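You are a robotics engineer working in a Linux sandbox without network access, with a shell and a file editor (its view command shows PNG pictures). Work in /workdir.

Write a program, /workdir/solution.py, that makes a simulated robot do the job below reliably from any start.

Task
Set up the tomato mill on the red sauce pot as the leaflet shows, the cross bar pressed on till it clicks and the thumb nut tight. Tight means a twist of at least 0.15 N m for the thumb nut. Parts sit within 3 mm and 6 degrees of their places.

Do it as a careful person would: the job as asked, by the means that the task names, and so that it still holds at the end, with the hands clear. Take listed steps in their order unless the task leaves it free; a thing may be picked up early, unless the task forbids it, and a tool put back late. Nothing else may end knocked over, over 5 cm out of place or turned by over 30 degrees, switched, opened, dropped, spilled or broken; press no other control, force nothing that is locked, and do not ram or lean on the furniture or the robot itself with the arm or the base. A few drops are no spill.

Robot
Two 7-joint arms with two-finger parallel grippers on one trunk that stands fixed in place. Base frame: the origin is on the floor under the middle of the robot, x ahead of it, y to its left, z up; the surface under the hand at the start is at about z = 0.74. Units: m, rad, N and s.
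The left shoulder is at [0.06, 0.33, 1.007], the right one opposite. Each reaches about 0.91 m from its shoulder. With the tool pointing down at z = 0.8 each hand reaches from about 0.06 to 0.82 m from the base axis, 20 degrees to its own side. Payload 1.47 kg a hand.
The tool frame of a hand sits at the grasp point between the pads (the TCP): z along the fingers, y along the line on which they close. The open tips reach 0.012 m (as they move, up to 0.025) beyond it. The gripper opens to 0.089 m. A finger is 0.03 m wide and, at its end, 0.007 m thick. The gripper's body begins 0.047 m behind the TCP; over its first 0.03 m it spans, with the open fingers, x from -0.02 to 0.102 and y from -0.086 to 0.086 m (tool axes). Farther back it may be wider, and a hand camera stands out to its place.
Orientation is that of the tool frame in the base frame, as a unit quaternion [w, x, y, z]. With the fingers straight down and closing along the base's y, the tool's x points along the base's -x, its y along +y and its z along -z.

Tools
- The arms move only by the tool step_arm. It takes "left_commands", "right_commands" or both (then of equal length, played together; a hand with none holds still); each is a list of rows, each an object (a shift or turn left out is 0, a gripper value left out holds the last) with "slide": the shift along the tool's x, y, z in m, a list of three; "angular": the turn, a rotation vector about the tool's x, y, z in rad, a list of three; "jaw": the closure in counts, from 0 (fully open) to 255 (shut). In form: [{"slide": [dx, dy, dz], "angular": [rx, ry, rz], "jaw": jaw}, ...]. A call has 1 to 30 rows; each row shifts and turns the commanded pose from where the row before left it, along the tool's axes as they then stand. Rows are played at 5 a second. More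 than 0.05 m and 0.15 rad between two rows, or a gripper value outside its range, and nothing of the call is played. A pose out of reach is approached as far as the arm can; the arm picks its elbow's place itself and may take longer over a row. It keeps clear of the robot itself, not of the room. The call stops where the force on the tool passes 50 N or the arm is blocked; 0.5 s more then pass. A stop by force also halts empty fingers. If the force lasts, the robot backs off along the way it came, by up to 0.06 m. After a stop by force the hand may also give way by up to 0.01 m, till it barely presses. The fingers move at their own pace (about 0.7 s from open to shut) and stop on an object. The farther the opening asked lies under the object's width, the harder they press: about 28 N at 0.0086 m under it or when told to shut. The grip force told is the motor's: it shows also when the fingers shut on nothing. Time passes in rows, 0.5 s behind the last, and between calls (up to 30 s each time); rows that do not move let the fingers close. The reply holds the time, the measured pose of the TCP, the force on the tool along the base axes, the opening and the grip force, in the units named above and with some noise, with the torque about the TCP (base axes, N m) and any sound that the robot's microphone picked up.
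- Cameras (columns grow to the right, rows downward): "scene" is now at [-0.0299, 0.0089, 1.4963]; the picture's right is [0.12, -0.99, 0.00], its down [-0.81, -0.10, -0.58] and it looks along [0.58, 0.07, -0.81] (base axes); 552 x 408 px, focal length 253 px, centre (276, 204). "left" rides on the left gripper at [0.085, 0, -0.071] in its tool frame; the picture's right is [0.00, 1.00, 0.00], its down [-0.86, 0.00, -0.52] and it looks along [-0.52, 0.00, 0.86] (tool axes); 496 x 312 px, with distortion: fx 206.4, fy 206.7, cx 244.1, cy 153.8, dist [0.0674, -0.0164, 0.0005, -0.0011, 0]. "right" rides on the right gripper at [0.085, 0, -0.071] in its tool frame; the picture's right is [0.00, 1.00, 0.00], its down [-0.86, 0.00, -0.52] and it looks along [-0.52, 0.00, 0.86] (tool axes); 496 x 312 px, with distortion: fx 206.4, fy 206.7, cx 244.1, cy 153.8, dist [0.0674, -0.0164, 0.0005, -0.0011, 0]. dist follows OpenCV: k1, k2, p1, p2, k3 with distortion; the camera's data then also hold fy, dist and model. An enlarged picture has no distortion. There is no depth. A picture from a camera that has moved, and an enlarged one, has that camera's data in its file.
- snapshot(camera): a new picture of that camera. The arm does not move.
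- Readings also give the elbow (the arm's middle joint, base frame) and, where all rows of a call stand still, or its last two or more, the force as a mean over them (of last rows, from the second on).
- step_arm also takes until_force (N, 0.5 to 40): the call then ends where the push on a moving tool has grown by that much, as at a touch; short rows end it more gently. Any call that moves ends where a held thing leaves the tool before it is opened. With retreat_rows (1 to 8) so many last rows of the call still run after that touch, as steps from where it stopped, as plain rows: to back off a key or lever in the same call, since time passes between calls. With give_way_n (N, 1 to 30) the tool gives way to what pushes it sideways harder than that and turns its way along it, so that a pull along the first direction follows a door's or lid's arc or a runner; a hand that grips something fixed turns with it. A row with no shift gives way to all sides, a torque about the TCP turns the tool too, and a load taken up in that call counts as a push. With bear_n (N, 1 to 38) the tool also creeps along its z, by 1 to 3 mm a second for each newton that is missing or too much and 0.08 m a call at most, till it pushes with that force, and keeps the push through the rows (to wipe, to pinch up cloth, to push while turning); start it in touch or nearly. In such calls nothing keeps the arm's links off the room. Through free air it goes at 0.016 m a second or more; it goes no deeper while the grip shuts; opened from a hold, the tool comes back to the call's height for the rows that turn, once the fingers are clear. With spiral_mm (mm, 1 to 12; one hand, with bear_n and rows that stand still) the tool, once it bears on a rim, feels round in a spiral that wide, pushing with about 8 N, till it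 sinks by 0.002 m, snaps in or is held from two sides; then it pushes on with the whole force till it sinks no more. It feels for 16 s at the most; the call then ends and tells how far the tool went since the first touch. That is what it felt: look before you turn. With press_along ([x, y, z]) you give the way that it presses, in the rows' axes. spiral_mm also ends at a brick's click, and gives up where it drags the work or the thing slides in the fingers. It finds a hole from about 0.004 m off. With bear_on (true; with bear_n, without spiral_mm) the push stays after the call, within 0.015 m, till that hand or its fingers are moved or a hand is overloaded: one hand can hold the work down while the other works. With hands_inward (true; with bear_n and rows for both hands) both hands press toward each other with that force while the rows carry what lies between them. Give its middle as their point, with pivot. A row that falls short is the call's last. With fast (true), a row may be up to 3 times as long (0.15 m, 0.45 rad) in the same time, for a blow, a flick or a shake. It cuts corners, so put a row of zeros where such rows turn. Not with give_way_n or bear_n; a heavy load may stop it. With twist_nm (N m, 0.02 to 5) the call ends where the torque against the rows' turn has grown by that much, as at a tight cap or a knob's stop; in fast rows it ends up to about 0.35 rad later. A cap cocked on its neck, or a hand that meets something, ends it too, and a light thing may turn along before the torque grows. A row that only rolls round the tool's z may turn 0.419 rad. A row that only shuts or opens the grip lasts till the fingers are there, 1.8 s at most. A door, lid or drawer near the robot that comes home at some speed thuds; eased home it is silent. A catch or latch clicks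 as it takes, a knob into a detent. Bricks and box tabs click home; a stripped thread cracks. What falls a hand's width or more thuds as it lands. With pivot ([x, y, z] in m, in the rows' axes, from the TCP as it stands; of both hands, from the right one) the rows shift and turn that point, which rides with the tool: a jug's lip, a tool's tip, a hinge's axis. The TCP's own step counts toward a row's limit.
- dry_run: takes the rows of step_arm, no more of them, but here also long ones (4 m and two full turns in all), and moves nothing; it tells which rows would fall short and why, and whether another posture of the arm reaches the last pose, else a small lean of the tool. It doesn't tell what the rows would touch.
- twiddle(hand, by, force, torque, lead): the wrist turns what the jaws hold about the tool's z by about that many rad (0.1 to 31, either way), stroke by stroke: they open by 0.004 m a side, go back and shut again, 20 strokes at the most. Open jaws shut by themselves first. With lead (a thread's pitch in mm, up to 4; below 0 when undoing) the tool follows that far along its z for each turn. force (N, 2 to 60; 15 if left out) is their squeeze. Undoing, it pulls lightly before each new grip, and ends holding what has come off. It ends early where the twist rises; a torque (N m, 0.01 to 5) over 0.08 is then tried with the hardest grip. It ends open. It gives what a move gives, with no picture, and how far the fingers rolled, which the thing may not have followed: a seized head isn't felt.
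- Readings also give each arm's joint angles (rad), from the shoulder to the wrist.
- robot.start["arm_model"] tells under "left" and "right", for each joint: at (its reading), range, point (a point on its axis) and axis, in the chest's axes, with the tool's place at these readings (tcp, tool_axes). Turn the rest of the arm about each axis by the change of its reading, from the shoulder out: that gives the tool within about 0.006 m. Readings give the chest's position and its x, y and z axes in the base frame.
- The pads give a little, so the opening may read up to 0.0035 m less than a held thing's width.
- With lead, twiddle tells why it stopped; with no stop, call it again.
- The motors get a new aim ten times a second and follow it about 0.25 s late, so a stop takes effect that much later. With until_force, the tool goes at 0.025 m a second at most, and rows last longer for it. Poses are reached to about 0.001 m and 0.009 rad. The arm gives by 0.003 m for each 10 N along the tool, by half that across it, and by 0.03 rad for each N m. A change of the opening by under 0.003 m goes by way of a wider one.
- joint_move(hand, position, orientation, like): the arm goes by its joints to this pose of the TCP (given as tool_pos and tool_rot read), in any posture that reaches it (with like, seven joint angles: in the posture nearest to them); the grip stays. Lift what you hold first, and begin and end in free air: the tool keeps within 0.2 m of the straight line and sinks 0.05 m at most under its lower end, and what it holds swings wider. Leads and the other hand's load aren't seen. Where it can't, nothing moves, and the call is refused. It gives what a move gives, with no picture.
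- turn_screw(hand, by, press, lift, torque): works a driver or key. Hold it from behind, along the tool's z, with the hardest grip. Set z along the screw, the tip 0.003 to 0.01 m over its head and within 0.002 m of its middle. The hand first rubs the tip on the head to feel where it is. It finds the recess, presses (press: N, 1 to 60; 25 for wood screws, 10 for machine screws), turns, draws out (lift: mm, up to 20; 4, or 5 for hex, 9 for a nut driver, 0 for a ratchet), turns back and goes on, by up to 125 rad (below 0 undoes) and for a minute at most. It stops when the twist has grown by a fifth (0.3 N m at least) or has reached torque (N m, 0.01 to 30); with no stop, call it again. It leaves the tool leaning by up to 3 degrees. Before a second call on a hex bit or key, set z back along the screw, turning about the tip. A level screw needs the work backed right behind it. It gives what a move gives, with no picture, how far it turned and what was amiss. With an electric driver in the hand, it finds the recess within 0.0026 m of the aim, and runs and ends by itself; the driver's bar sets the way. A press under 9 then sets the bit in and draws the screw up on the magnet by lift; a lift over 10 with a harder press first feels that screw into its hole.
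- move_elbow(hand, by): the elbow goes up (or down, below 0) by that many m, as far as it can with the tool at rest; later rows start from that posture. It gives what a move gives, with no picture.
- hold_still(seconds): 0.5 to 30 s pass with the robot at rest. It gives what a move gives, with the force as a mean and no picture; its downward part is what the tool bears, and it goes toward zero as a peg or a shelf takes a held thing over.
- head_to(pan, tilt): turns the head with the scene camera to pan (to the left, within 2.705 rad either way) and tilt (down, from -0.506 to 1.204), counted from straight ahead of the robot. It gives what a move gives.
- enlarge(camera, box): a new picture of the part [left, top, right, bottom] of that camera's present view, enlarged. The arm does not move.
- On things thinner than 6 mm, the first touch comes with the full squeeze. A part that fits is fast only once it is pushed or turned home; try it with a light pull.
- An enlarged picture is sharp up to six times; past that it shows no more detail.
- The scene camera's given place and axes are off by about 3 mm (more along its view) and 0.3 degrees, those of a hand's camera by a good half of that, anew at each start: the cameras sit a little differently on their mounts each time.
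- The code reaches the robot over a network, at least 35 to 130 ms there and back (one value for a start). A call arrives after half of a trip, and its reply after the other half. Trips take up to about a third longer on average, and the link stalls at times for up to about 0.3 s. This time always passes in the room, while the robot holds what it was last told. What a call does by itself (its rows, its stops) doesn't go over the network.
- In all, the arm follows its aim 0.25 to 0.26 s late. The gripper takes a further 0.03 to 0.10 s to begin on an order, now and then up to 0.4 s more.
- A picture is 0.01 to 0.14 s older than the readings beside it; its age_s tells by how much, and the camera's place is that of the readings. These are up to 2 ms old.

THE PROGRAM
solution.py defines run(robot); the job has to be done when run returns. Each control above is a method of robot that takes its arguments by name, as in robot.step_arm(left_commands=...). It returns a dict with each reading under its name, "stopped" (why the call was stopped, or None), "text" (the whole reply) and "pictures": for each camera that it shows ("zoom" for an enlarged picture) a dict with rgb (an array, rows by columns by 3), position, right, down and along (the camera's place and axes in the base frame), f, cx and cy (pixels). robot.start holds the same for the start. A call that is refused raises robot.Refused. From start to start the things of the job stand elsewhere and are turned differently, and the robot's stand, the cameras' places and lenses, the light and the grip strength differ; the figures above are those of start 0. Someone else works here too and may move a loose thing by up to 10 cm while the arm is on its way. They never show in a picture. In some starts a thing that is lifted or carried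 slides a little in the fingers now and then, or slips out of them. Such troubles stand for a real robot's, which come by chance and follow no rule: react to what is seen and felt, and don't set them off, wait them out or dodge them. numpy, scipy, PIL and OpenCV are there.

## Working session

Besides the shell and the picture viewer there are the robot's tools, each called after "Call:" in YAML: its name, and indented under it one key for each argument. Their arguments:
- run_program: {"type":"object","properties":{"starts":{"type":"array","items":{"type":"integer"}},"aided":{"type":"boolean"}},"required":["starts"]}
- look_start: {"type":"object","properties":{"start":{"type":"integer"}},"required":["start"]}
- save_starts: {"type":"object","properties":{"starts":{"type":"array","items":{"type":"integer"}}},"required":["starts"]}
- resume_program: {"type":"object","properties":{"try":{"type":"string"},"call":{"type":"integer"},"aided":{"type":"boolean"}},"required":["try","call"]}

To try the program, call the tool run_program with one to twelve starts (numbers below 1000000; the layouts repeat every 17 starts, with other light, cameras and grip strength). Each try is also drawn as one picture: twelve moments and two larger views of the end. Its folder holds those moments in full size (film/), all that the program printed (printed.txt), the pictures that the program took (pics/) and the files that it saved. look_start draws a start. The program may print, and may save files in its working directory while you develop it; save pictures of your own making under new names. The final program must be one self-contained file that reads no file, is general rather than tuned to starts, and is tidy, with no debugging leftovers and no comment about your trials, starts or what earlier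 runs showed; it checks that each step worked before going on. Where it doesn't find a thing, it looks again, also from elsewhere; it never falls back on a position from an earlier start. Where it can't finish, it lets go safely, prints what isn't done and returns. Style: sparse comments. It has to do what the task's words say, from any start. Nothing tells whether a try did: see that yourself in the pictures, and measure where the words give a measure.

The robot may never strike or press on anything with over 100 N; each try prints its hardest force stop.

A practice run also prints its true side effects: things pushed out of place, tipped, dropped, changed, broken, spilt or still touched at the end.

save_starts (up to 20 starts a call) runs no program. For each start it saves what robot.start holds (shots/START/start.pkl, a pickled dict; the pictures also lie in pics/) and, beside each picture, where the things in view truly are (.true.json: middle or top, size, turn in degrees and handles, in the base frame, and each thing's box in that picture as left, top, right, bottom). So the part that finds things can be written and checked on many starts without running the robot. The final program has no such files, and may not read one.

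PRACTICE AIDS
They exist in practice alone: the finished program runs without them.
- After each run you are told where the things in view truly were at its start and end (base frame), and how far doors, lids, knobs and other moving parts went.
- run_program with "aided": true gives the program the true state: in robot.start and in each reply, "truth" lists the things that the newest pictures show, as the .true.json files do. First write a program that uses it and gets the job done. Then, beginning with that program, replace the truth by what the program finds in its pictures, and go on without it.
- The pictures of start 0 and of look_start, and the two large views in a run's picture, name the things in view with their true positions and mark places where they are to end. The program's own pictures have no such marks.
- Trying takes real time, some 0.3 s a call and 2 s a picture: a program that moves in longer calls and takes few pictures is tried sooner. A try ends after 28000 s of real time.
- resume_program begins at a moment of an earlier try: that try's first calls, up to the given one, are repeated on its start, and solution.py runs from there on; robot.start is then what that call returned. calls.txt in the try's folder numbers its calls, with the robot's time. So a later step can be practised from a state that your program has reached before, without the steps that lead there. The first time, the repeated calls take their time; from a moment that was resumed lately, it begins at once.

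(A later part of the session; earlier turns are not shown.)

View /workdir/runs/027_start37/film.png

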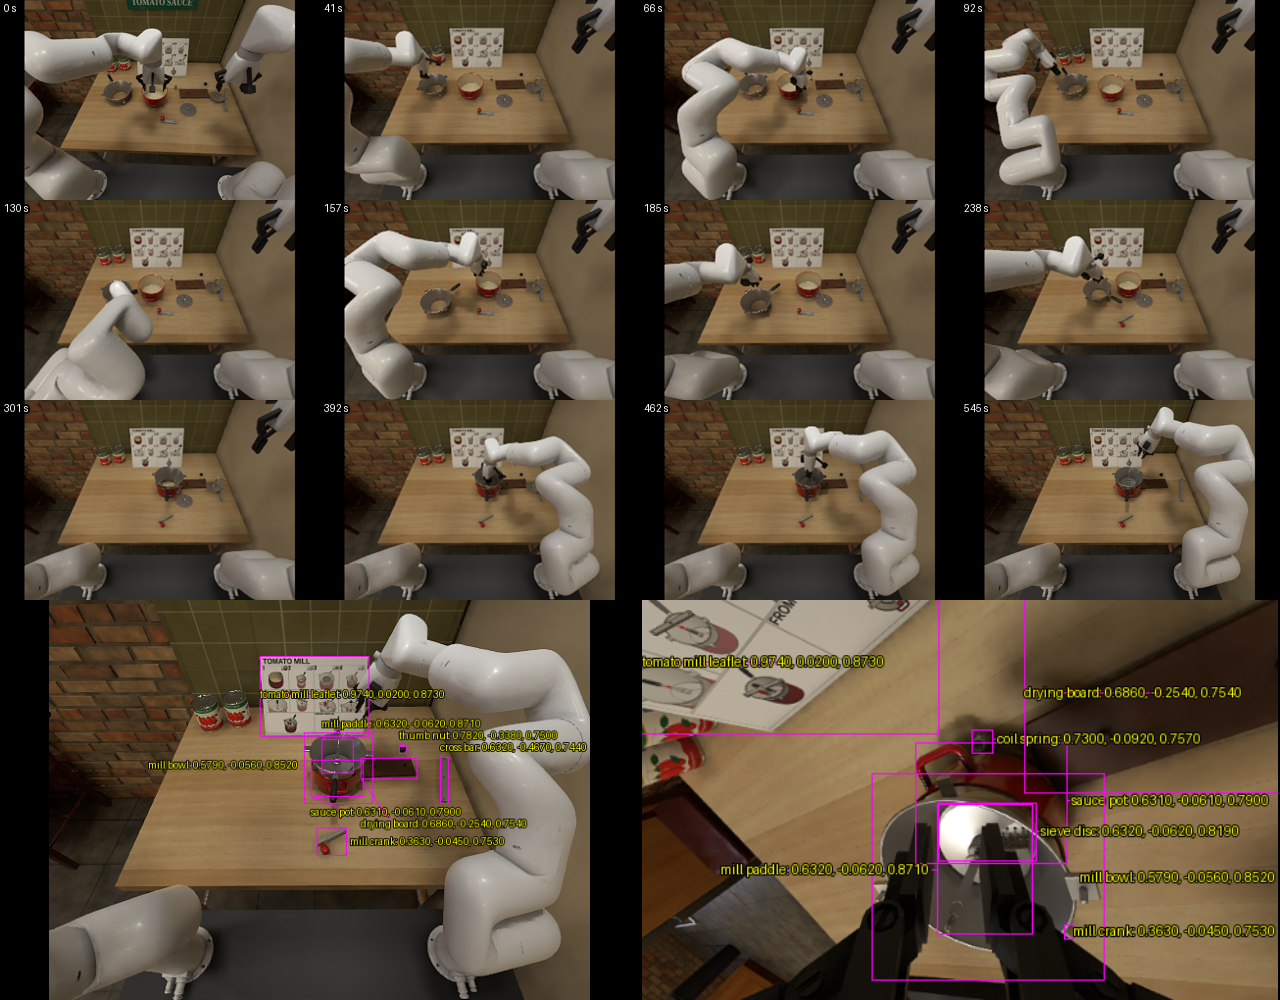

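```bash
cd /workdir; wc -l src/*.py dev/*.py; cat src/10_head.py src/20_shapes.py
```

```text
    98 src/10_head.py
   192 src/20_shapes.py
   166 src/30_vision.py
   185 src/40_survey.py
   183 src/50_room.py
   166 src/60_arm.py
   226 src/70_scene.py
   403 src/80_job.py
    12 src/90_run.py
    79 dev/base.py
   219 dev/exp.py
    25 dev/fake.py
    37 dev/kin.py
    52 dev/lib.py
    22 dev/m1.py
    39 dev/m2.py
    31 dev/m3.py
    11 dev/m4.py
    13 dev/m5.py
    13 dev/mont.py
     8 dev/rep.py
    36 dev/replay.py
    27 dev/run1.py
    29 dev/run2.py
    17 dev/sm.py
    13 dev/sv.py
    21 dev/t_plan.py
    18 dev/t_survey.py
    89 dev/tail.py
    73 dev/vis.py
  2503 total
"""Sets up the tomato mill on the sauce pot.

Every part is found by matching a model of its shape to the pictures: roughly in the head camera,
then closely in a hand camera. The left hand sets the bowl and stops the crank; the right hand fits the rest.
"""
from itertools import product

import cv2
import numpy as np
from scipy.spatial import cKDTree
from scipy.spatial.transform import Rotation

cv2.setNumThreads(1)

TABLE = 0.74
X, Y, Z = np.eye(3)
MM = 0.001
DEG = np.pi / 180
TURN = 2 * np.pi


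class Setback(Exception):
    """A step did not work; it may be tried again."""


# ---------------------------------------------------------------- frames

def rot(vector):
    return cv2.Rodrigues(np.asarray(vector, float))[0]


def rotvec(R):
    return Rotation.from_matrix(R[:3, :3]).as_rotvec()


def frame(p=(0, 0, 0), R=np.eye(3)):
    T = np.eye(4)
    T[:3, :3], T[:3, 3] = R, p
    return T


def spin(angle, axis=Z):
    return frame(R=rot(angle * axis))


def shifted(T, d):
    return frame(T[:3, 3] + d, T[:3, :3])


def inv(T):
    return frame(-T[:3, 3] @ T[:3, :3], T[:3, :3].T)


def place(T, points):
    return np.asarray(points) @ T[:3, :3].T + T[:3, 3]


def norm(v):
    return np.linalg.norm(v, axis=-1)


def unit(v):
    return v / (norm(v)[..., None] + 1e-12)


def heading(angle):
    return np.stack([np.cos(angle), np.sin(angle), 0 * angle], -1)


def bearing(v):
    return np.arctan2(v[1], v[0])


def wrap(angle, period=TURN):
    return (angle + period / 2) % period - period / 2


def lean(T):
    return np.arccos(np.clip(T[2, 2], -1, 1))


def around(count):
    return np.arange(count) * TURN / count


def spread(span, step):
    return np.arange(-round(span / step), round(span / step) + 1) * step


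def grid(*ranges):
    return np.array(list(product(*ranges)), float)


def pointing(yaw, tilt=0.0):
    """Tool axes with the camera side towards yaw, and the fingers down but leaning that way by tilt."""
    return rot(yaw * Z) @ rot((np.pi - tilt) * Y) @ rot(np.pi * Z)


# ---------------------------------------------------------------- shapes of the things

METAL, RED, BLACK, BROWN, COILS, MIXED = range(6)


def resample(line, step):
    """Cuts each leg of a line (or of a stack of lines) into pieces no longer than step."""
    legs = [np.linspace(a, b, int(np.max(norm(b - a)) / step) + 1, endpoint=False) for a, b in zip(line, line[1:])]
    return np.concatenate(legs + [line[-1:]])


def ring(radius, z, count=48, centre=(0, 0)):
    return heading(np.linspace(0, TURN, count + 1)) * radius + [*centre, z]


def oblong(x0, x1, y0, y1):
    return np.array([[x0, y0], [x1, y0], [x1, y1], [x0, y1]], float)


class Shape:
    """A surface with its outline model. It is built in millimetres; finish() turns it into metres."""

    def __init__(self, step):
        self.step = step
        self.faces, self.paints, self.links, self.creases = [], [], [], []

    def skin(self, grid, paint, smooth=True):
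        a, b, c, d = (g.reshape(-1, 3) for g in (grid[:-1, :-1], grid[:-1, 1:], grid[1:, 1:], grid[1:, :-1]))
        self.faces += [np.stack([a, b, c], 1), np.stack([a, c, d], 1)]
        self.paints += [paint] * (2 * len(a))
        if smooth:
            grid = resample(grid, self.step)
            across = np.gradient(grid, axis=1)
            if np.allclose(grid[:, 0], grid[:, -1]):
                across[:, 0] = across[:, -1] = grid[:, 1] - grid[:, -2]
            g = np.concatenate([grid, unit(np.cross(across, np.gradient(grid, axis=0)))], -1)
            self.links += [np.stack(pair, 2).reshape(-1, 2, 6) for pair in ((g[:, :-1], g[:, 1:]), (g[:-1], g[1:]))]

    def crease(self, line):
        line = resample(np.asarray(line, float), self.step)
        self.creases.append(np.stack([(line[1:] + line[:-1]) / 2, unit(line[1:] - line[:-1])], 1))

    def lathe(self, profile, paint, count=16, T=np.eye(4)):
        """Turns a profile of (radius, height) about z; its sharp corners become creases."""
        profile = np.array(profile, float)
        legs = unit(np.diff(profile, axis=0))
        corners = [0, *(1 + np.flatnonzero((legs[1:] * legs[:-1]).sum(1) < 0.75)), len(legs)]
        for i, j in zip(corners, corners[1:]):
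            run = profile[i:j + 1]
            self.skin(place(T, [ring(r, z, count) for r, z in run]), paint, np.ptp(run[:, 1]) > 0)
        for r, z in profile[corners]:
            if r > 0:
                self.crease(place(T, ring(r, z, 3 * count)))

    def prism(self, outline, z0, z1, paint, T=np.eye(4)):
        loop = np.vstack([outline, outline[:1]])
        middle = 0 * loop + outline.mean(0)
        grid = place(T, [np.c_[xy, [z] * len(xy)] for xy, z in ((middle, z0), (loop, z0), (loop, z1), (middle, z1))])
        self.skin(grid, paint, False)
        for line in (grid[1], grid[2], *grid[1:3, 1:].swapaxes(0, 1)):
            self.crease(line)

    def tube(self, curve, radius, paint):
        """A round wire along a curve that is nowhere upright."""
        side = unit(np.cross(Z, np.gradient(curve, axis=0)))
        self.skin(curve[:, None] + side[:, None] * ring(radius, 0, 6)[:, :1] + Z * ring(radius, 0, 6)[:, 1:2], paint)

    def finish(self):
        faces = np.concatenate(self.faces) * MM
        area = norm(np.cross(faces[:, 1] - faces[:, 0], faces[:, 2] - faces[:, 0])) / 2
        self.faces, paints, area = faces[area > 1e-9], np.array(self.paints)[area > 1e-9], area[area > 1e-9]
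        self.links = np.concatenate(self.links + [np.zeros((0, 2, 6))]) * np.repeat([MM, 1], 3)
        self.creases = np.concatenate(self.creases + [np.zeros((0, 2, 3))]) * [[MM], [1]]
        random = np.random.default_rng(0)
        picks = random.choice(len(area), int(area.sum() / (1.5 * self.step * MM) ** 2), p=area / area.sum())
        self.cloud = (self.faces[picks] * random.dirichlet([1, 1, 1], len(picks))[..., None]).sum(1)
        self.paints = paints[picks]
        self.hull = np.vstack([self.cloud, self.creases[::2, 0]])
        self.centre = (self.hull.min(0) + self.hull.max(0)) / 2
        self.radius = norm(self.hull - self.centre).max()
        return self

    def outline(self, eye):
        """Points of all edges seen from eye, hidden or not, with the direction across each edge."""
        facing = ((eye - self.links[..., :3]) * self.links[..., 3:]).sum(-1)
        turning = facing[:, 0] * facing[:, 1] < 0
        (a, b), facing = self.links[turning].swapaxes(0, 1), facing[turning]
        t = facing[:, :1] / (facing[:, :1] - facing[:, 1:])
        mix = a + t * (b - a)
        bulge = t * (1 - t) / 2 * ((b - a)[:, :3] * (b - a)[:, 3:]).sum(1, keepdims=True)
        points, tangents = self.creases.swapaxes(0, 1)
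        return (np.vstack([mix[:, :3] + bulge * unit(mix[:, 3:]), points]),
                unit(np.vstack([mix[:, 3:], np.cross(tangents, points - eye)])))


def make_pot():
    s = Shape(5)
    s.skin(np.array([ring(r, z, 40) for r, z in ((0, 0), (83, 0), (88.5, 6), (89, 98))]), MIXED)
    s.tube(ring(87.6, 98.5, 96), 2, RED)
    grip = np.array([[86, -25], [108, -24.5], [115, -23], [119, -18], [120.3, -10], [120.4, 0]])
    for side in (1, -1):
        s.tube(np.c_[np.vstack([grip, grip[-2::-1] * [1, -1]]) * side, [81] * 11], 4.5, RED)
    return s.finish()


def make_bowl():
    s = Shape(3.5)
    s.lathe([(53.6, 3.7), (59.6, 3.7)], METAL, 40)
    s.skin(np.array([ring(r, z, 40) for r, z in ((60.6, 0), (60.6, 13), (94.8, 76.7))]), METAL)
    s.tube(ring(94.8, 77.7, 128), 1.05, METAL)
    for side in (1, -1):
        s.prism(oblong(-11.6, 11.6, 93 * side, 113 * side), 78, 83, METAL)
        s.lathe([(3, 83), (3, 94), (2.6, 95.5), (1.5, 96.6), (0, 97)], METAL, 10, frame([0, 103 * side, 0]))
    for angle in (60, 180, 300):
        s.prism(oblong(75, 98.5, -7.8, 7.8), 36.2, 38, METAL, spin(angle * DEG))
        s.prism(oblong(96.7, 98.5, -7.8, 7.8), 29, 36.2, METAL, spin(angle * DEG))
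    s.prism(oblong(92, 118.4, -8.5, 8.5), 68.7, 70.7, METAL)
    s.lathe([(0, 118.4), (8.4, 118.4), (10.4, 150), (11, 185), (10.5, 196), (8, 201), (0, 202.5)], BLACK, 12,
            frame([0, 0, 69.7], rot(Y * TURN / 4)))
    return s.finish()


def make_disc():
    s = Shape(2.5)
    s.lathe([(0, 0), (58, 0), (58, 3), (7, 3)], METAL, 32)
    s.lathe([(7, 3), (7, 20), (5, 22), (0, 22)], METAL)
    return s.finish()


def make_paddle():
    s = Shape(2)
    s.lathe([(7, 0), (12, 0), (12, 26.5), (10.7, 28), (4.9, 28)], METAL)
    s.lathe([(4.9, 28), (4.9, 40.3), (10.8, 40.3), (10.8, 42.8), (4.9, 42.8), (4.9, 95), (0, 95)], METAL)
    s.prism(oblong(-3.5, 3.5, -3.5, 3.5), 95, 106, METAL)
    s.lathe([(2.85, 106), (2.85, 119), (2, 120), (0, 120)], METAL, 10)
    t = np.linspace(0, 1, 49)
    blade = np.array([heading(t * 336 * DEG) * r + np.outer(3.7 + 21 * t, Z) for r in (12, 55.2)])
    s.skin(blade, METAL, False)
    for line in (blade[1], blade[:, 0], blade[:, -1]):
        s.crease(line)
    return s.finish()


def make_spring():
    s = Shape(2)
    t = np.linspace(0, 1, 105)
    for curve in (ring(7.25, 0.9, 16), ring(7.25, 32.3, 16), heading(t * 6.5 * TURN) * 7.25 + np.outer(0.9 + 31.4 * t, Z)):
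        s.tube(curve, 1.25, COILS)
    return s.finish()


def make_bar():
    s = Shape(2)
    s.prism(oblong(-113, 113, -12, 12), 0, 8, METAL)
    for (x, r), z in product(((-103, 3.65), (0, 5.65), (103, 3.65)), (0, 8)):
        s.crease(ring(r, z, 24, (x, 0)))
    return s.finish()


def make_crank():
    s = Shape(2)
    s.prism(oblong(-11, 91, -11, 11), 0, 12, METAL)
    s.prism(oblong(-4.3, 4.3, -4.3, 4.3), 0, 12, METAL)
    s.lathe([(6, 12), (6.7, 18), (12.4, 29), (13, 31), (13, 42), (12.6, 44.5), (11.3, 46.6), (7, 49), (0, 50.2)], RED, 16,
            frame([80, 0, 0]))
    return s.finish()


def make_nut():
    s = Shape(1.5)
    s.lathe([(3, 0), (8, 0), (8, 4.5)], BLACK)
    lobes = 1 + 0.04 * np.cos(8 * np.linspace(0, TURN, 49))[:, None] * [1, 1, 0]
    rings = np.array([ring(r, z) * lobes for r, z in ((8, 4.3), (12.5, 6), (12.5, 17), (12.2, 17.7), (8, 18.7), (0, 19.2))])
    s.skin(rings, BLACK, False)
    s.skin(rings[1:3], BLACK)
    s.crease(rings[1])
    s.crease(rings[3])
    return s.finish()


def make_board():
    s = Shape(3)
    s.prism(oblong(-110, 110, -45, 45), 0, 12, BROWN)
    for x, r in ((-45, 6), (75, 4.5)):
        s.lathe([(r, 12), (r, 28), (0, 28)], BROWN, 10, frame([x, 0, 0]))
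    return s.finish()


SHAPES = dict(pot=make_pot(), bowl=make_bowl(), board=make_board(), disc=make_disc(), paddle=make_paddle(),
              spring=make_spring(), bar=make_bar(), crank=make_crank(), nut=make_nut())
```

```bash
cd /workdir; cat src/30_vision.py src/40_survey.py
```

```text
# ---------------------------------------------------------------- matching shapes to pictures

def hidden(points, faces):
    """Which points lie behind one of the triangles; both are in camera axes."""
    faces = faces[faces[..., 2].min(1) > 0.01]
    u, corners = points[:, :2] / points[:, 2:], faces[..., :2] / faces[..., 2:]
    low, high = corners.min(1), corners.max(1)
    i, j = np.nonzero((u[:, :1] > low[:, 0]) & (u[:, :1] < high[:, 0]) & (u[:, 1:] > low[:, 1]) & (u[:, 1:] < high[:, 1]))
    d = corners[j] - u[i, None]
    share = d[:, [1, 2, 0], 0] * d[:, [2, 0, 1], 1] - d[:, [1, 2, 0], 1] * d[:, [2, 0, 1], 0]
    share /= share.sum(1, keepdims=True) + 1e-18
    covers = (share > -1e-6).all(1) & ((share / faces[j, :, 2]).sum(1) * (points[i, 2] - 0.8 * MM) > 1)
    return np.bincount(i[covers], minlength=len(points)) > 0


class View:
    """An undistorted picture with its camera. mount is the camera's correction, shared by all its pictures."""

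    def __init__(self, picture, mount=np.zeros(6), fingers=np.zeros((0, 3, 3))):
        self.rgb, self.mount, self.fingers = picture["rgb"], mount, fingers
        self.f, self.middle = picture["f"], np.array([picture["cx"], picture["cy"]])
        self.size = np.array(self.rgb.shape[1::-1])
        axes = np.array([picture[key] for key in ("right", "down", "along")]).T
        self.nominal = frame(picture["position"], Rotation.from_matrix(axes).as_matrix())
        lab = cv2.cvtColor(self.rgb.astype(np.float32) / 255, cv2.COLOR_RGB2Lab) * np.float32([1, 1.5, 1.5])
        gy, gx = np.gradient(cv2.GaussianBlur(lab, (0, 0), 0.8), axis=(0, 1))
        self.tensor = np.stack([(gx * gx).sum(2), (gx * gy).sum(2), (gy * gy).sum(2)], -1)
        self.grain = max(4 * np.median(self.tensor[..., 0] + self.tensor[..., 2]), 0.6)
        self.maps = {}

    @property
    def pose(self):
        return self.nominal @ frame(self.mount[:3], rot(self.mount[3:]))

    def pixels(self, local):
        return self.f * local[..., :2] / np.maximum(local[..., 2:], MM) + self.middle

    def project(self, points):
        return self.pixels(place(inv(self.pose), points))

    def on_level(self, pixels, z):
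        pose = self.pose
        rays = np.c_[(pixels - self.middle) / self.f, np.ones(len(pixels))] @ pose[:3, :3].T
        return pose[:3, 3] + rays * (z - pose[2, 3]) / rays[:, 2:]

    def edges(self, shape, T, others=(), cell=4):
        """The visible edge points of a shape at T (in its own frame), and the direction across each in the picture."""
        to_camera = inv(self.pose)
        M = to_camera @ T
        points, across = shape.outline(inv(M)[:3, 3])
        local = place(M, points)
        u = self.pixels(local)
        keep = np.flatnonzero((local[:, 2] > 0.02) & (u > 3).all(1) & (u < self.size - 4).all(1))
        faces = [place(M, shape.faces), place(to_camera, self.fingers)]
        faces += [place(to_camera @ pose, other.faces) for other, pose in others]
        keep = keep[~hidden(local[keep], np.concatenate(faces))]
        keep = keep[np.unique((u[keep] // cell) @ [1, 4096], return_index=True)[1]]
        return points[keep], unit(across[keep] @ M[:2, :3].T)

    def peaks(self, u, across, reach):
        """Offsets and strengths (0 to 1) of the edges that cross each point's normal within reach pixels."""
        steps = np.arange(-np.ceil(reach) - 1, np.ceil(reach) + 1.1, 0.5)
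        along = across[:, ::-1] * [1, -1]
        grid = u[:, None, None] + steps[:, None, None] * across[:, None, None] + [[-1.5], [0], [1.5]] * along[:, None, None]
        samples = cv2.remap(self.tensor, grid.reshape(len(u), -1, 2).astype(np.float32), None, cv2.INTER_LINEAR)
        xx, xy, yy = np.moveaxis(samples.reshape(len(u), -1, 3, 3).mean(2), 2, 0)
        nx, ny = across[:, :1], across[:, 1:]
        energy = xx * nx * nx + 2 * xy * nx * ny + yy * ny * ny
        g = np.sqrt(np.maximum(energy - 4 * (xx + yy - energy), 0))
        a, b, c = g[:, :-2], g[:, 1:-1], g[:, 2:]
        peak = (b > a) & (b >= c)
        return steps[1:-1] + peak * 0.25 * (a - c) / np.minimum(a - 2 * b + c, -1e-6), peak * b * b / (b * b + self.grain)

    def edge_maps(self, blur):
        """For eight directions, how strong an edge of that direction lies within blur pixels."""
        if blur not in self.maps:
            xx, xy, yy = np.moveaxis(self.tensor, 2, 0)
            energy, angle = np.hypot(xx - yy, 2 * xy), np.arctan2(2 * xy, xx - yy)
            disk = cv2.getStructuringElement(cv2.MORPH_ELLIPSE, (2 * blur + 1,) * 2)
            strength = energy / (energy + 3 * self.grain)
            maps = [cv2.dilate(strength * np.maximum(np.cos(angle - np.float32(a)), 0) ** 2, disk) for a in around(8)]
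            self.maps[blur] = np.stack([cv2.blur(m, (blur | 1,) * 2) for m in maps])
        return self.maps[blur]

    def sweep(self, shape, T, shifts, blur, others=()):
        """How well the shape's edges are matched at each shift from T."""
        points, across = self.edges(shape, T, others, 2 * blur)
        if len(points) < 8:
            return np.zeros(len(shifts))
        every = slice(None, None, len(points) // 150 + 1)
        pose = self.pose
        u = self.pixels(place(inv(pose) @ T, points[every]) + (shifts @ pose[:3, :3])[:, None])
        u = np.clip(u + 0.5, 0, self.size - 1).astype(int)
        direction = np.round(bearing(across[every].T) * 8 / np.pi).astype(int) % 8
        return self.edge_maps(blur)[direction, u[..., 1], u[..., 0]].mean(1)


def agreement(views, shape, T, others=()):
    """The share of the shape's edges that the picture bears out, for each view that should show some."""
    shares = []
    for view in views:
        points, across = view.edges(shape, T, others)
        if len(points) >= 8:
            local = place(inv(view.pose) @ T, points)
            slack = np.hypot(0.8, 0.35 * MM * view.f / local[:, 2:])
            offsets, strengths = view.peaks(view.pixels(local), across, 2 * slack.max())
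            shares.append((strengths * np.exp(-0.5 * (offsets / slack) ** 2)).max(1).mean())
    return np.array(shares or [0.0])


def fit(views, shape, start, doubt, others=(), prior=None, axes=np.eye(3), pivot=None, calibrate=False,
        reaches=(3, 1.5, 0.8)):
    """Pulls the shape's edges onto those in the views.

    doubt is how far the pose may be from prior: three shifts and three turns about pivot, along the given axes.
    With calibrate, the mount of the views' camera is fitted too.
    """
    T, prior, mount = start, start if prior is None else prior, views[0].mount
    pivot = shape.centre if pivot is None else pivot
    stiffness = np.zeros((12, 12))
    stiffness[:6, :6] = np.kron(np.eye(2), axes) @ np.diag(np.array(doubt) ** -2.0) @ np.kron(np.eye(2), axes.T)
    stiffness[6:, 6:] = np.diag(np.repeat([1.5 * MM, 0.005], 3) ** -2.0)
    for reach in reaches:
        found = []
        for view in views:
            points, across = view.edges(shape, T, others)
            if len(points):
                local = place(inv(view.pose) @ T, points)
                pixel = np.median(local[:, 2]) / view.f
                window, u = max(2, reach * MM / pixel), view.pixels(local)
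                offsets, strengths = view.peaks(u, across, window)
                found.append((view, points, across, (u * across).sum(1)[:, None] + offsets, strengths, window, pixel))
        for narrowing in (0.7, 0.55, 0.45, 0.35, 0.3):
            centre = place(T, pivot)
            H = stiffness.copy()
            g = stiffness @ np.r_[place(prior, pivot) - centre, rotvec(prior @ inv(T)), -mount]
            for view, points, across, targets, strengths, window, pixel in found:
                pose, world = view.pose, place(T, points)
                local = place(inv(pose), world)
                misses = targets - (view.pixels(local) * across).sum(1)[:, None]
                weights = strengths / (1 + (misses / (window * narrowing)) ** 2) ** 2
                best = np.arange(len(points)), weights.argmax(1)
                slope = np.c_[across, -(across * local[:, :2]).sum(1) / local[:, 2]] * view.f / local[:, 2:]
                pull = slope @ pose[:3, :3].T
                J = np.c_[pull, np.cross(world - centre, pull), -slope * calibrate, np.cross(slope, local) * calibrate]
                w = weights[best] / (2 ** 2 + (0.6 * MM / pixel) ** 2)
                H += (J.T * w) @ J
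                g += (J.T * w) @ misses[best]
            step = np.linalg.solve(H, g)
            T = frame(centre + step[:3], rot(step[3:6])) @ shifted(T, -centre)
            if calibrate:
                mount += step[6:]
    return T


def scan(views, shape, starts, shifts, step, keep=4):
    """The best few of the starting poses, each moved by the shift that suits the views best."""
    distances = [norm(place(starts[0], shape.centre) - view.pose[:3, 3]) for view in views]
    blurs = [int(np.clip(0.6 * step * view.f / d + 0.5, 2, 7)) for view, d in zip(views, distances)]
    trials = []
    for T in starts:
        scores = sum(view.sweep(shape, T, shifts, blur) for view, blur in zip(views, blurs))
        trials.append((scores.max(), shifted(T, shifts[scores.argmax()])))
    return [T for _, T in sorted(trials, key=lambda trial: -trial[0])[:keep]]


# ---------------------------------------------------------------- finding the things on the table

def stitch(whole, tiles):
    """Joins enlarged tiles into one picture, all at the exposure of the whole view."""
    f = tiles[0]["f"]
    sizes = np.array([tile["rgb"].shape[1::-1] for tile in tiles])
    middles = np.array([[tile["cx"], tile["cy"]] for tile in tiles])
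    middle = middles.max(0)
    size = tuple(int(n) for n in (sizes + middle - middles).max(0))

    def warped(image, picture):
        scale = f / picture["f"]
        return cv2.warpAffine(image.astype(np.float32), np.c_[scale * np.eye(2), middle - scale * np.array(
            [picture["cx"], picture["cy"]])], size)

    reference = warped(whole["rgb"], whole)
    total, weights = 0.01 * reference, 0.01
    for tile in tiles:
        inside = np.pad(np.ones(np.subtract(tile["rgb"].shape[:2], 4), np.uint8), 2)
        image, weight = warped(tile["rgb"], tile), warped(cv2.distanceTransform(inside, cv2.DIST_L1, 3), tile)
        gain = np.median(reference[weight > 5] / (image[weight > 5] + 0.5), axis=0)
        total, weights = total + image * gain * weight[..., None], weights + weight[..., None]
    return dict(whole, rgb=np.clip(total / weights, 0, 255).astype(np.uint8), f=f, cx=middle[0], cy=middle[1])


def resting(name, R, height=TABLE):
    """The pose with these axes in which the part's middle is over the origin and its lowest point at that height."""
    shape = SHAPES[name]
    return frame(-(R @ shape.centre) * [1, 1, 0] + Z * (height - (shape.hull @ R[2]).min()), R)


def tipped(tilt, directions=1):
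    return [rot(tilt * DEG * heading(a)) for a in around(directions)]


def postures(name, unusual):
    """The turns in which a part may lie on the table: the usual ones, or those after a fall."""
    if unusual:
        rests, step = {"paddle": (tipped(116, 8), 10), "disc": (tipped(160), 20), "bar": (tipped(90), 3),
                       "crank": (tipped(90, 2) + [rot(155 * DEG * Y)], 8), "nut": (tipped(180), 360)}.get(name, ([], 360))
    elif name in ("spring", "nut"):
        return [np.eye(3)] + [rot(a * Z) @ rot(X * TURN / 4) for a in around(20)]
    else:
        rests = [np.eye(3)] + (tipped(13, 6) if name == "paddle" else [])
        step = dict(pot=6, bowl=3, board=4, disc=360, paddle=24, bar=3, crank=6)[name]
    span = 180 if name == "bar" else 360
    return [rot(a * DEG * Z) @ R for R in rests for a in np.arange(0, span, step)]


def aloft(name, T):
    """Whether a part at T is up on the pot or the mill, not down on the table."""
    return place(T, SHAPES[name].hull)[:, 2].min() > TABLE + 0.04


def settled(name, T):
    """For a part seen at T: the pose to expect, and how freely a fit may shift and turn it from there."""
    hull = SHAPES[name].hull
    heights = place(T, hull)[:, 2]
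    if aloft(name, T):
        return T, [0.01, 0.01, 0.004, 0.05, 0.05, 0.3]
    if name not in ("pot", "bowl", "board") and heights.min() > TABLE + 0.005:
        return T, [0.01, 0.01, 0.003, 0.1, 0.1, 0.5]
    if name == "paddle" or name not in ("pot", "bowl") and np.ptp(heights - hull[:, 2]) > 0.006:
        return shifted(T, (TABLE - heights.min()) * Z), [0.01, 0.01, 0.001, 0.1, 0.1, 0.5]
    return frame([*T[:2, 3], TABLE], rot(bearing(T[:, 0]) * Z)), [0.01, 0.01, 0.0002, 0.003, 0.003, 0.3]


def ramp(values, zero, one):
    return np.clip((values - zero) / (one - zero), 0, 1)


class Overview:
    """A wide view of the table, in which the things are looked for by colour and outline."""

    # A spot on each thing that shows its colour from every side (mm).
    SPOTS = dict(pot=((120, 0, 81), RED), bowl=((165, 0, 70), BLACK), board=((15, 0, 12), BROWN), disc=((0, 0, 3), METAL),
                 paddle=((0, 0, 20), METAL), bar=((20, 0, 8), METAL), crank=((80, 0, 37), RED), nut=((0, 0, 12), BLACK),
                 spring=((0, 0, 16), COILS))

    def __init__(self, view):
        self.view = view
        log = np.log(cv2.GaussianBlur(view.rgb.astype(np.float32), (0, 0), 1) + 4)
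        wood = grid(np.linspace(0.3, 0.8, 40), np.linspace(-0.45, 0.45, 40), [TABLE])
        u = view.project(wood)
        log -= np.median(self.read(log, wood[(u > 0).all(1) & (u < view.size).all(1)]), axis=0)
        self.light, redness, warmth = log.mean(2), log[..., 0] - log[..., 1], log[..., 0] - log[..., 2]
        grey = np.log(view.rgb.astype(np.float32).mean(2) + 50)
        busy = cv2.blur(np.abs(grey - cv2.GaussianBlur(grey, (0, 0), 1.5)), (5, 5))
        busy = cv2.morphologyEx(busy, cv2.MORPH_OPEN, cv2.getStructuringElement(cv2.MORPH_ELLIPSE, (9, 9)))
        self.white = (self.light > 0.05) & (warmth < -0.2)
        self.colours = np.stack([ramp(warmth, -0.07, -0.2) * ramp(self.light, -1.5, -1.1), ramp(redness, 0.35, 0.6),
                                 ramp(self.light, -0.5, -0.95) * ramp(redness, 0.2, 0.1),
                                 ramp(redness, 0.05, 0.15) * ramp(redness, 0.7, 0.5) * ramp(self.light, -0.3, -0.5),
                                 ramp(busy, 0.015, 0.06) * ramp(redness, 0.2, 0.08)], -1)
        self.free = np.ones(self.light.shape, np.uint8)

    def read(self, image, points):
        u = np.clip(self.view.project(points) + 0.5, 0, self.view.size - 1).astype(int)
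        return image[u[..., 1], u[..., 0]]

    def claim(self, polygons):
        """Keeps what is seen there from being taken for something else."""
        mask = np.zeros_like(self.free)
        for corners in np.clip(self.view.project(polygons), -9999, 9999).round().astype(np.int32):
            cv2.fillConvexPoly(mask, cv2.convexHull(corners), 1)
        self.free[cv2.dilate(mask, np.ones((5, 5), np.uint8)) > 0] = 0

    def table(self):
        """The table's front, right and left edge. Beyond each it is darker: there is the floor, or the wall's shadow."""
        def edge(start, way, length, span, least):
            steps = np.arange(0, length, MM)[:, None] * way + start
            profile = np.median(self.read(self.light, steps[:, None] + np.linspace(0, 1, 120)[:, None] * span), axis=1)
            rise = profile[10:] - profile[:-10]
            return steps[rise.argmax() + 5] if rise.max() > least else steps[0]

        return (edge([0.15, -0.4, TABLE], X, 0.2, 0.8 * Y, 0.5)[0], edge([0.32, -0.85, TABLE], Y, 0.45, 0.58 * X, 0.15)[1],
                edge([0.32, 0.85, TABLE], -Y, 0.55, 0.4 * X, 0.3)[1])

    def leaflet(self):
        """The corners of the leaflet, which leans back from its lower edge."""
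        mask = cv2.morphologyEx(self.white.astype(np.uint8), cv2.MORPH_OPEN, np.ones((7, 7), np.uint8))
        mask = cv2.morphologyEx(mask, cv2.MORPH_CLOSE, np.ones((9, 9), np.uint8))
        count, labels, stats, middles = cv2.connectedComponentsWithStats(mask)
        area = stats[:, cv2.CC_STAT_AREA] * (self.view.on_level(middles, TABLE)[:, 0] > 0.75) * (np.arange(count) > 0)
        if area.max() < 3000:
            return None
        points = self.view.on_level(np.argwhere(labels == area.argmax())[:, ::-1], TABLE)
        left, right = (points[(points @ [-1, side, 0]).argmax()] for side in (0.7, -0.7))
        along = unit(left - right)
        left, right, up = left + 0.008 * along, right - 0.008 * along, 0.193 * np.cross(along, Z) + 0.265 * Z
        return np.array([left, right, right + up, left + up]) - 0.006 * X

    def cans(self, table):
        """Columns of points that fill the room of the red-labelled cans at the back."""
        red = cv2.erode((self.colours[..., RED] * self.free > 0.9).astype(np.uint8), np.ones((3, 3), np.uint8))
        points = self.view.on_level(np.argwhere(red)[:, ::-1], TABLE)
        points = np.unique(points[(points[:, 0] > 0.7) & (points[:, 1] > 0.1) & (points[:, 1] < table[2])].round(2), axis=0)
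        return points[:, None] + np.arange(0, 0.14, 0.02)[:, None] * Z

    def tint(self, name, T, shifts):
        """How well the colours under the part, shifted from T, are its own."""
        shape = SHAPES[name]
        groups = [shape.cloud[shape.paints == paint][:24] for paint in range(MIXED)]
        shares = []
        for paint, points in enumerate(groups):
            if len(points):
                spots = place(T, points) + shifts[:, None]
                shares.append(np.where(self.read(self.free, spots), self.read(self.colours[..., paint], spots), 0.35).mean(1))
        return np.mean(shares, axis=0)

    def search(self, name, table, others=(), unusual=False, height=TABLE):
        """The likeliest poses of a part, best first, each with its score."""
        shape, view = SHAPES[name], self.view
        spot, paint = np.array(self.SPOTS[name][0]) * MM, self.SPOTS[name][1]
        likely = cv2.dilate((self.colours[..., paint] * self.free > 0.5).astype(np.uint8), np.ones((3, 3), np.uint8))
        stride = 4 if shape.radius > 0.1 else 3
        pixels = np.argwhere(likely[::stride, ::stride])[:, ::-1] * stride
        trials = []
        for R in postures(name, unusual):
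            T = resting(name, R, height)
            shifts = view.on_level(pixels, place(T, spot)[2]) - place(T, spot)
            foot = T[:2, 3] + shifts[:, :2]
            shifts = shifts[(foot > table[:2]).all(1) & (foot < [0.98, table[2] - 0.025]).all(1)]
            tints = self.tint(name, T, shifts)
            shifts, tints = shifts[tints > 0.45], tints[tints > 0.45]
            cells = (shifts // 0.12) @ [1, 100, 0]
            for cell in np.unique(cells):
                group, tint = shifts[cells == cell], tints[cells == cell]
                trials.append((tint.max(), shifted(T, group.mean(0)), group - group.mean(0), tint))
        scored = []
        for _, T, shifts, tint in sorted(trials, key=lambda trial: -trial[0])[:150 if shape.radius > 0.12 else 400]:
            scores = view.sweep(shape, T, shifts, stride - 1) * tint
            scored.append((scores.max(), shifted(T, shifts[scores.argmax()])))
        found, tried = [], []
        for _, T in sorted(scored, key=lambda entry: -entry[0]):
            middle = place(T, shape.centre)
            if len(tried) < 8 and sum(norm(middle - p) < 0.03 for p in tried) < 4:
                tried.append(middle)
                T, doubt = settled(name, T)
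                T = fit([view], shape, T, np.minimum(doubt, [1, 1, 0.001, 1, 1, 1]), reaches=(5, 3, 2))
                share = max(agreement([view], shape, T)[0], agreement([view], shape, T, others)[0] - 0.05)
                found.append((share * self.tint(name, T, np.zeros((1, 3)))[0], T))
        return sorted(found, key=lambda entry: -entry[0])
```

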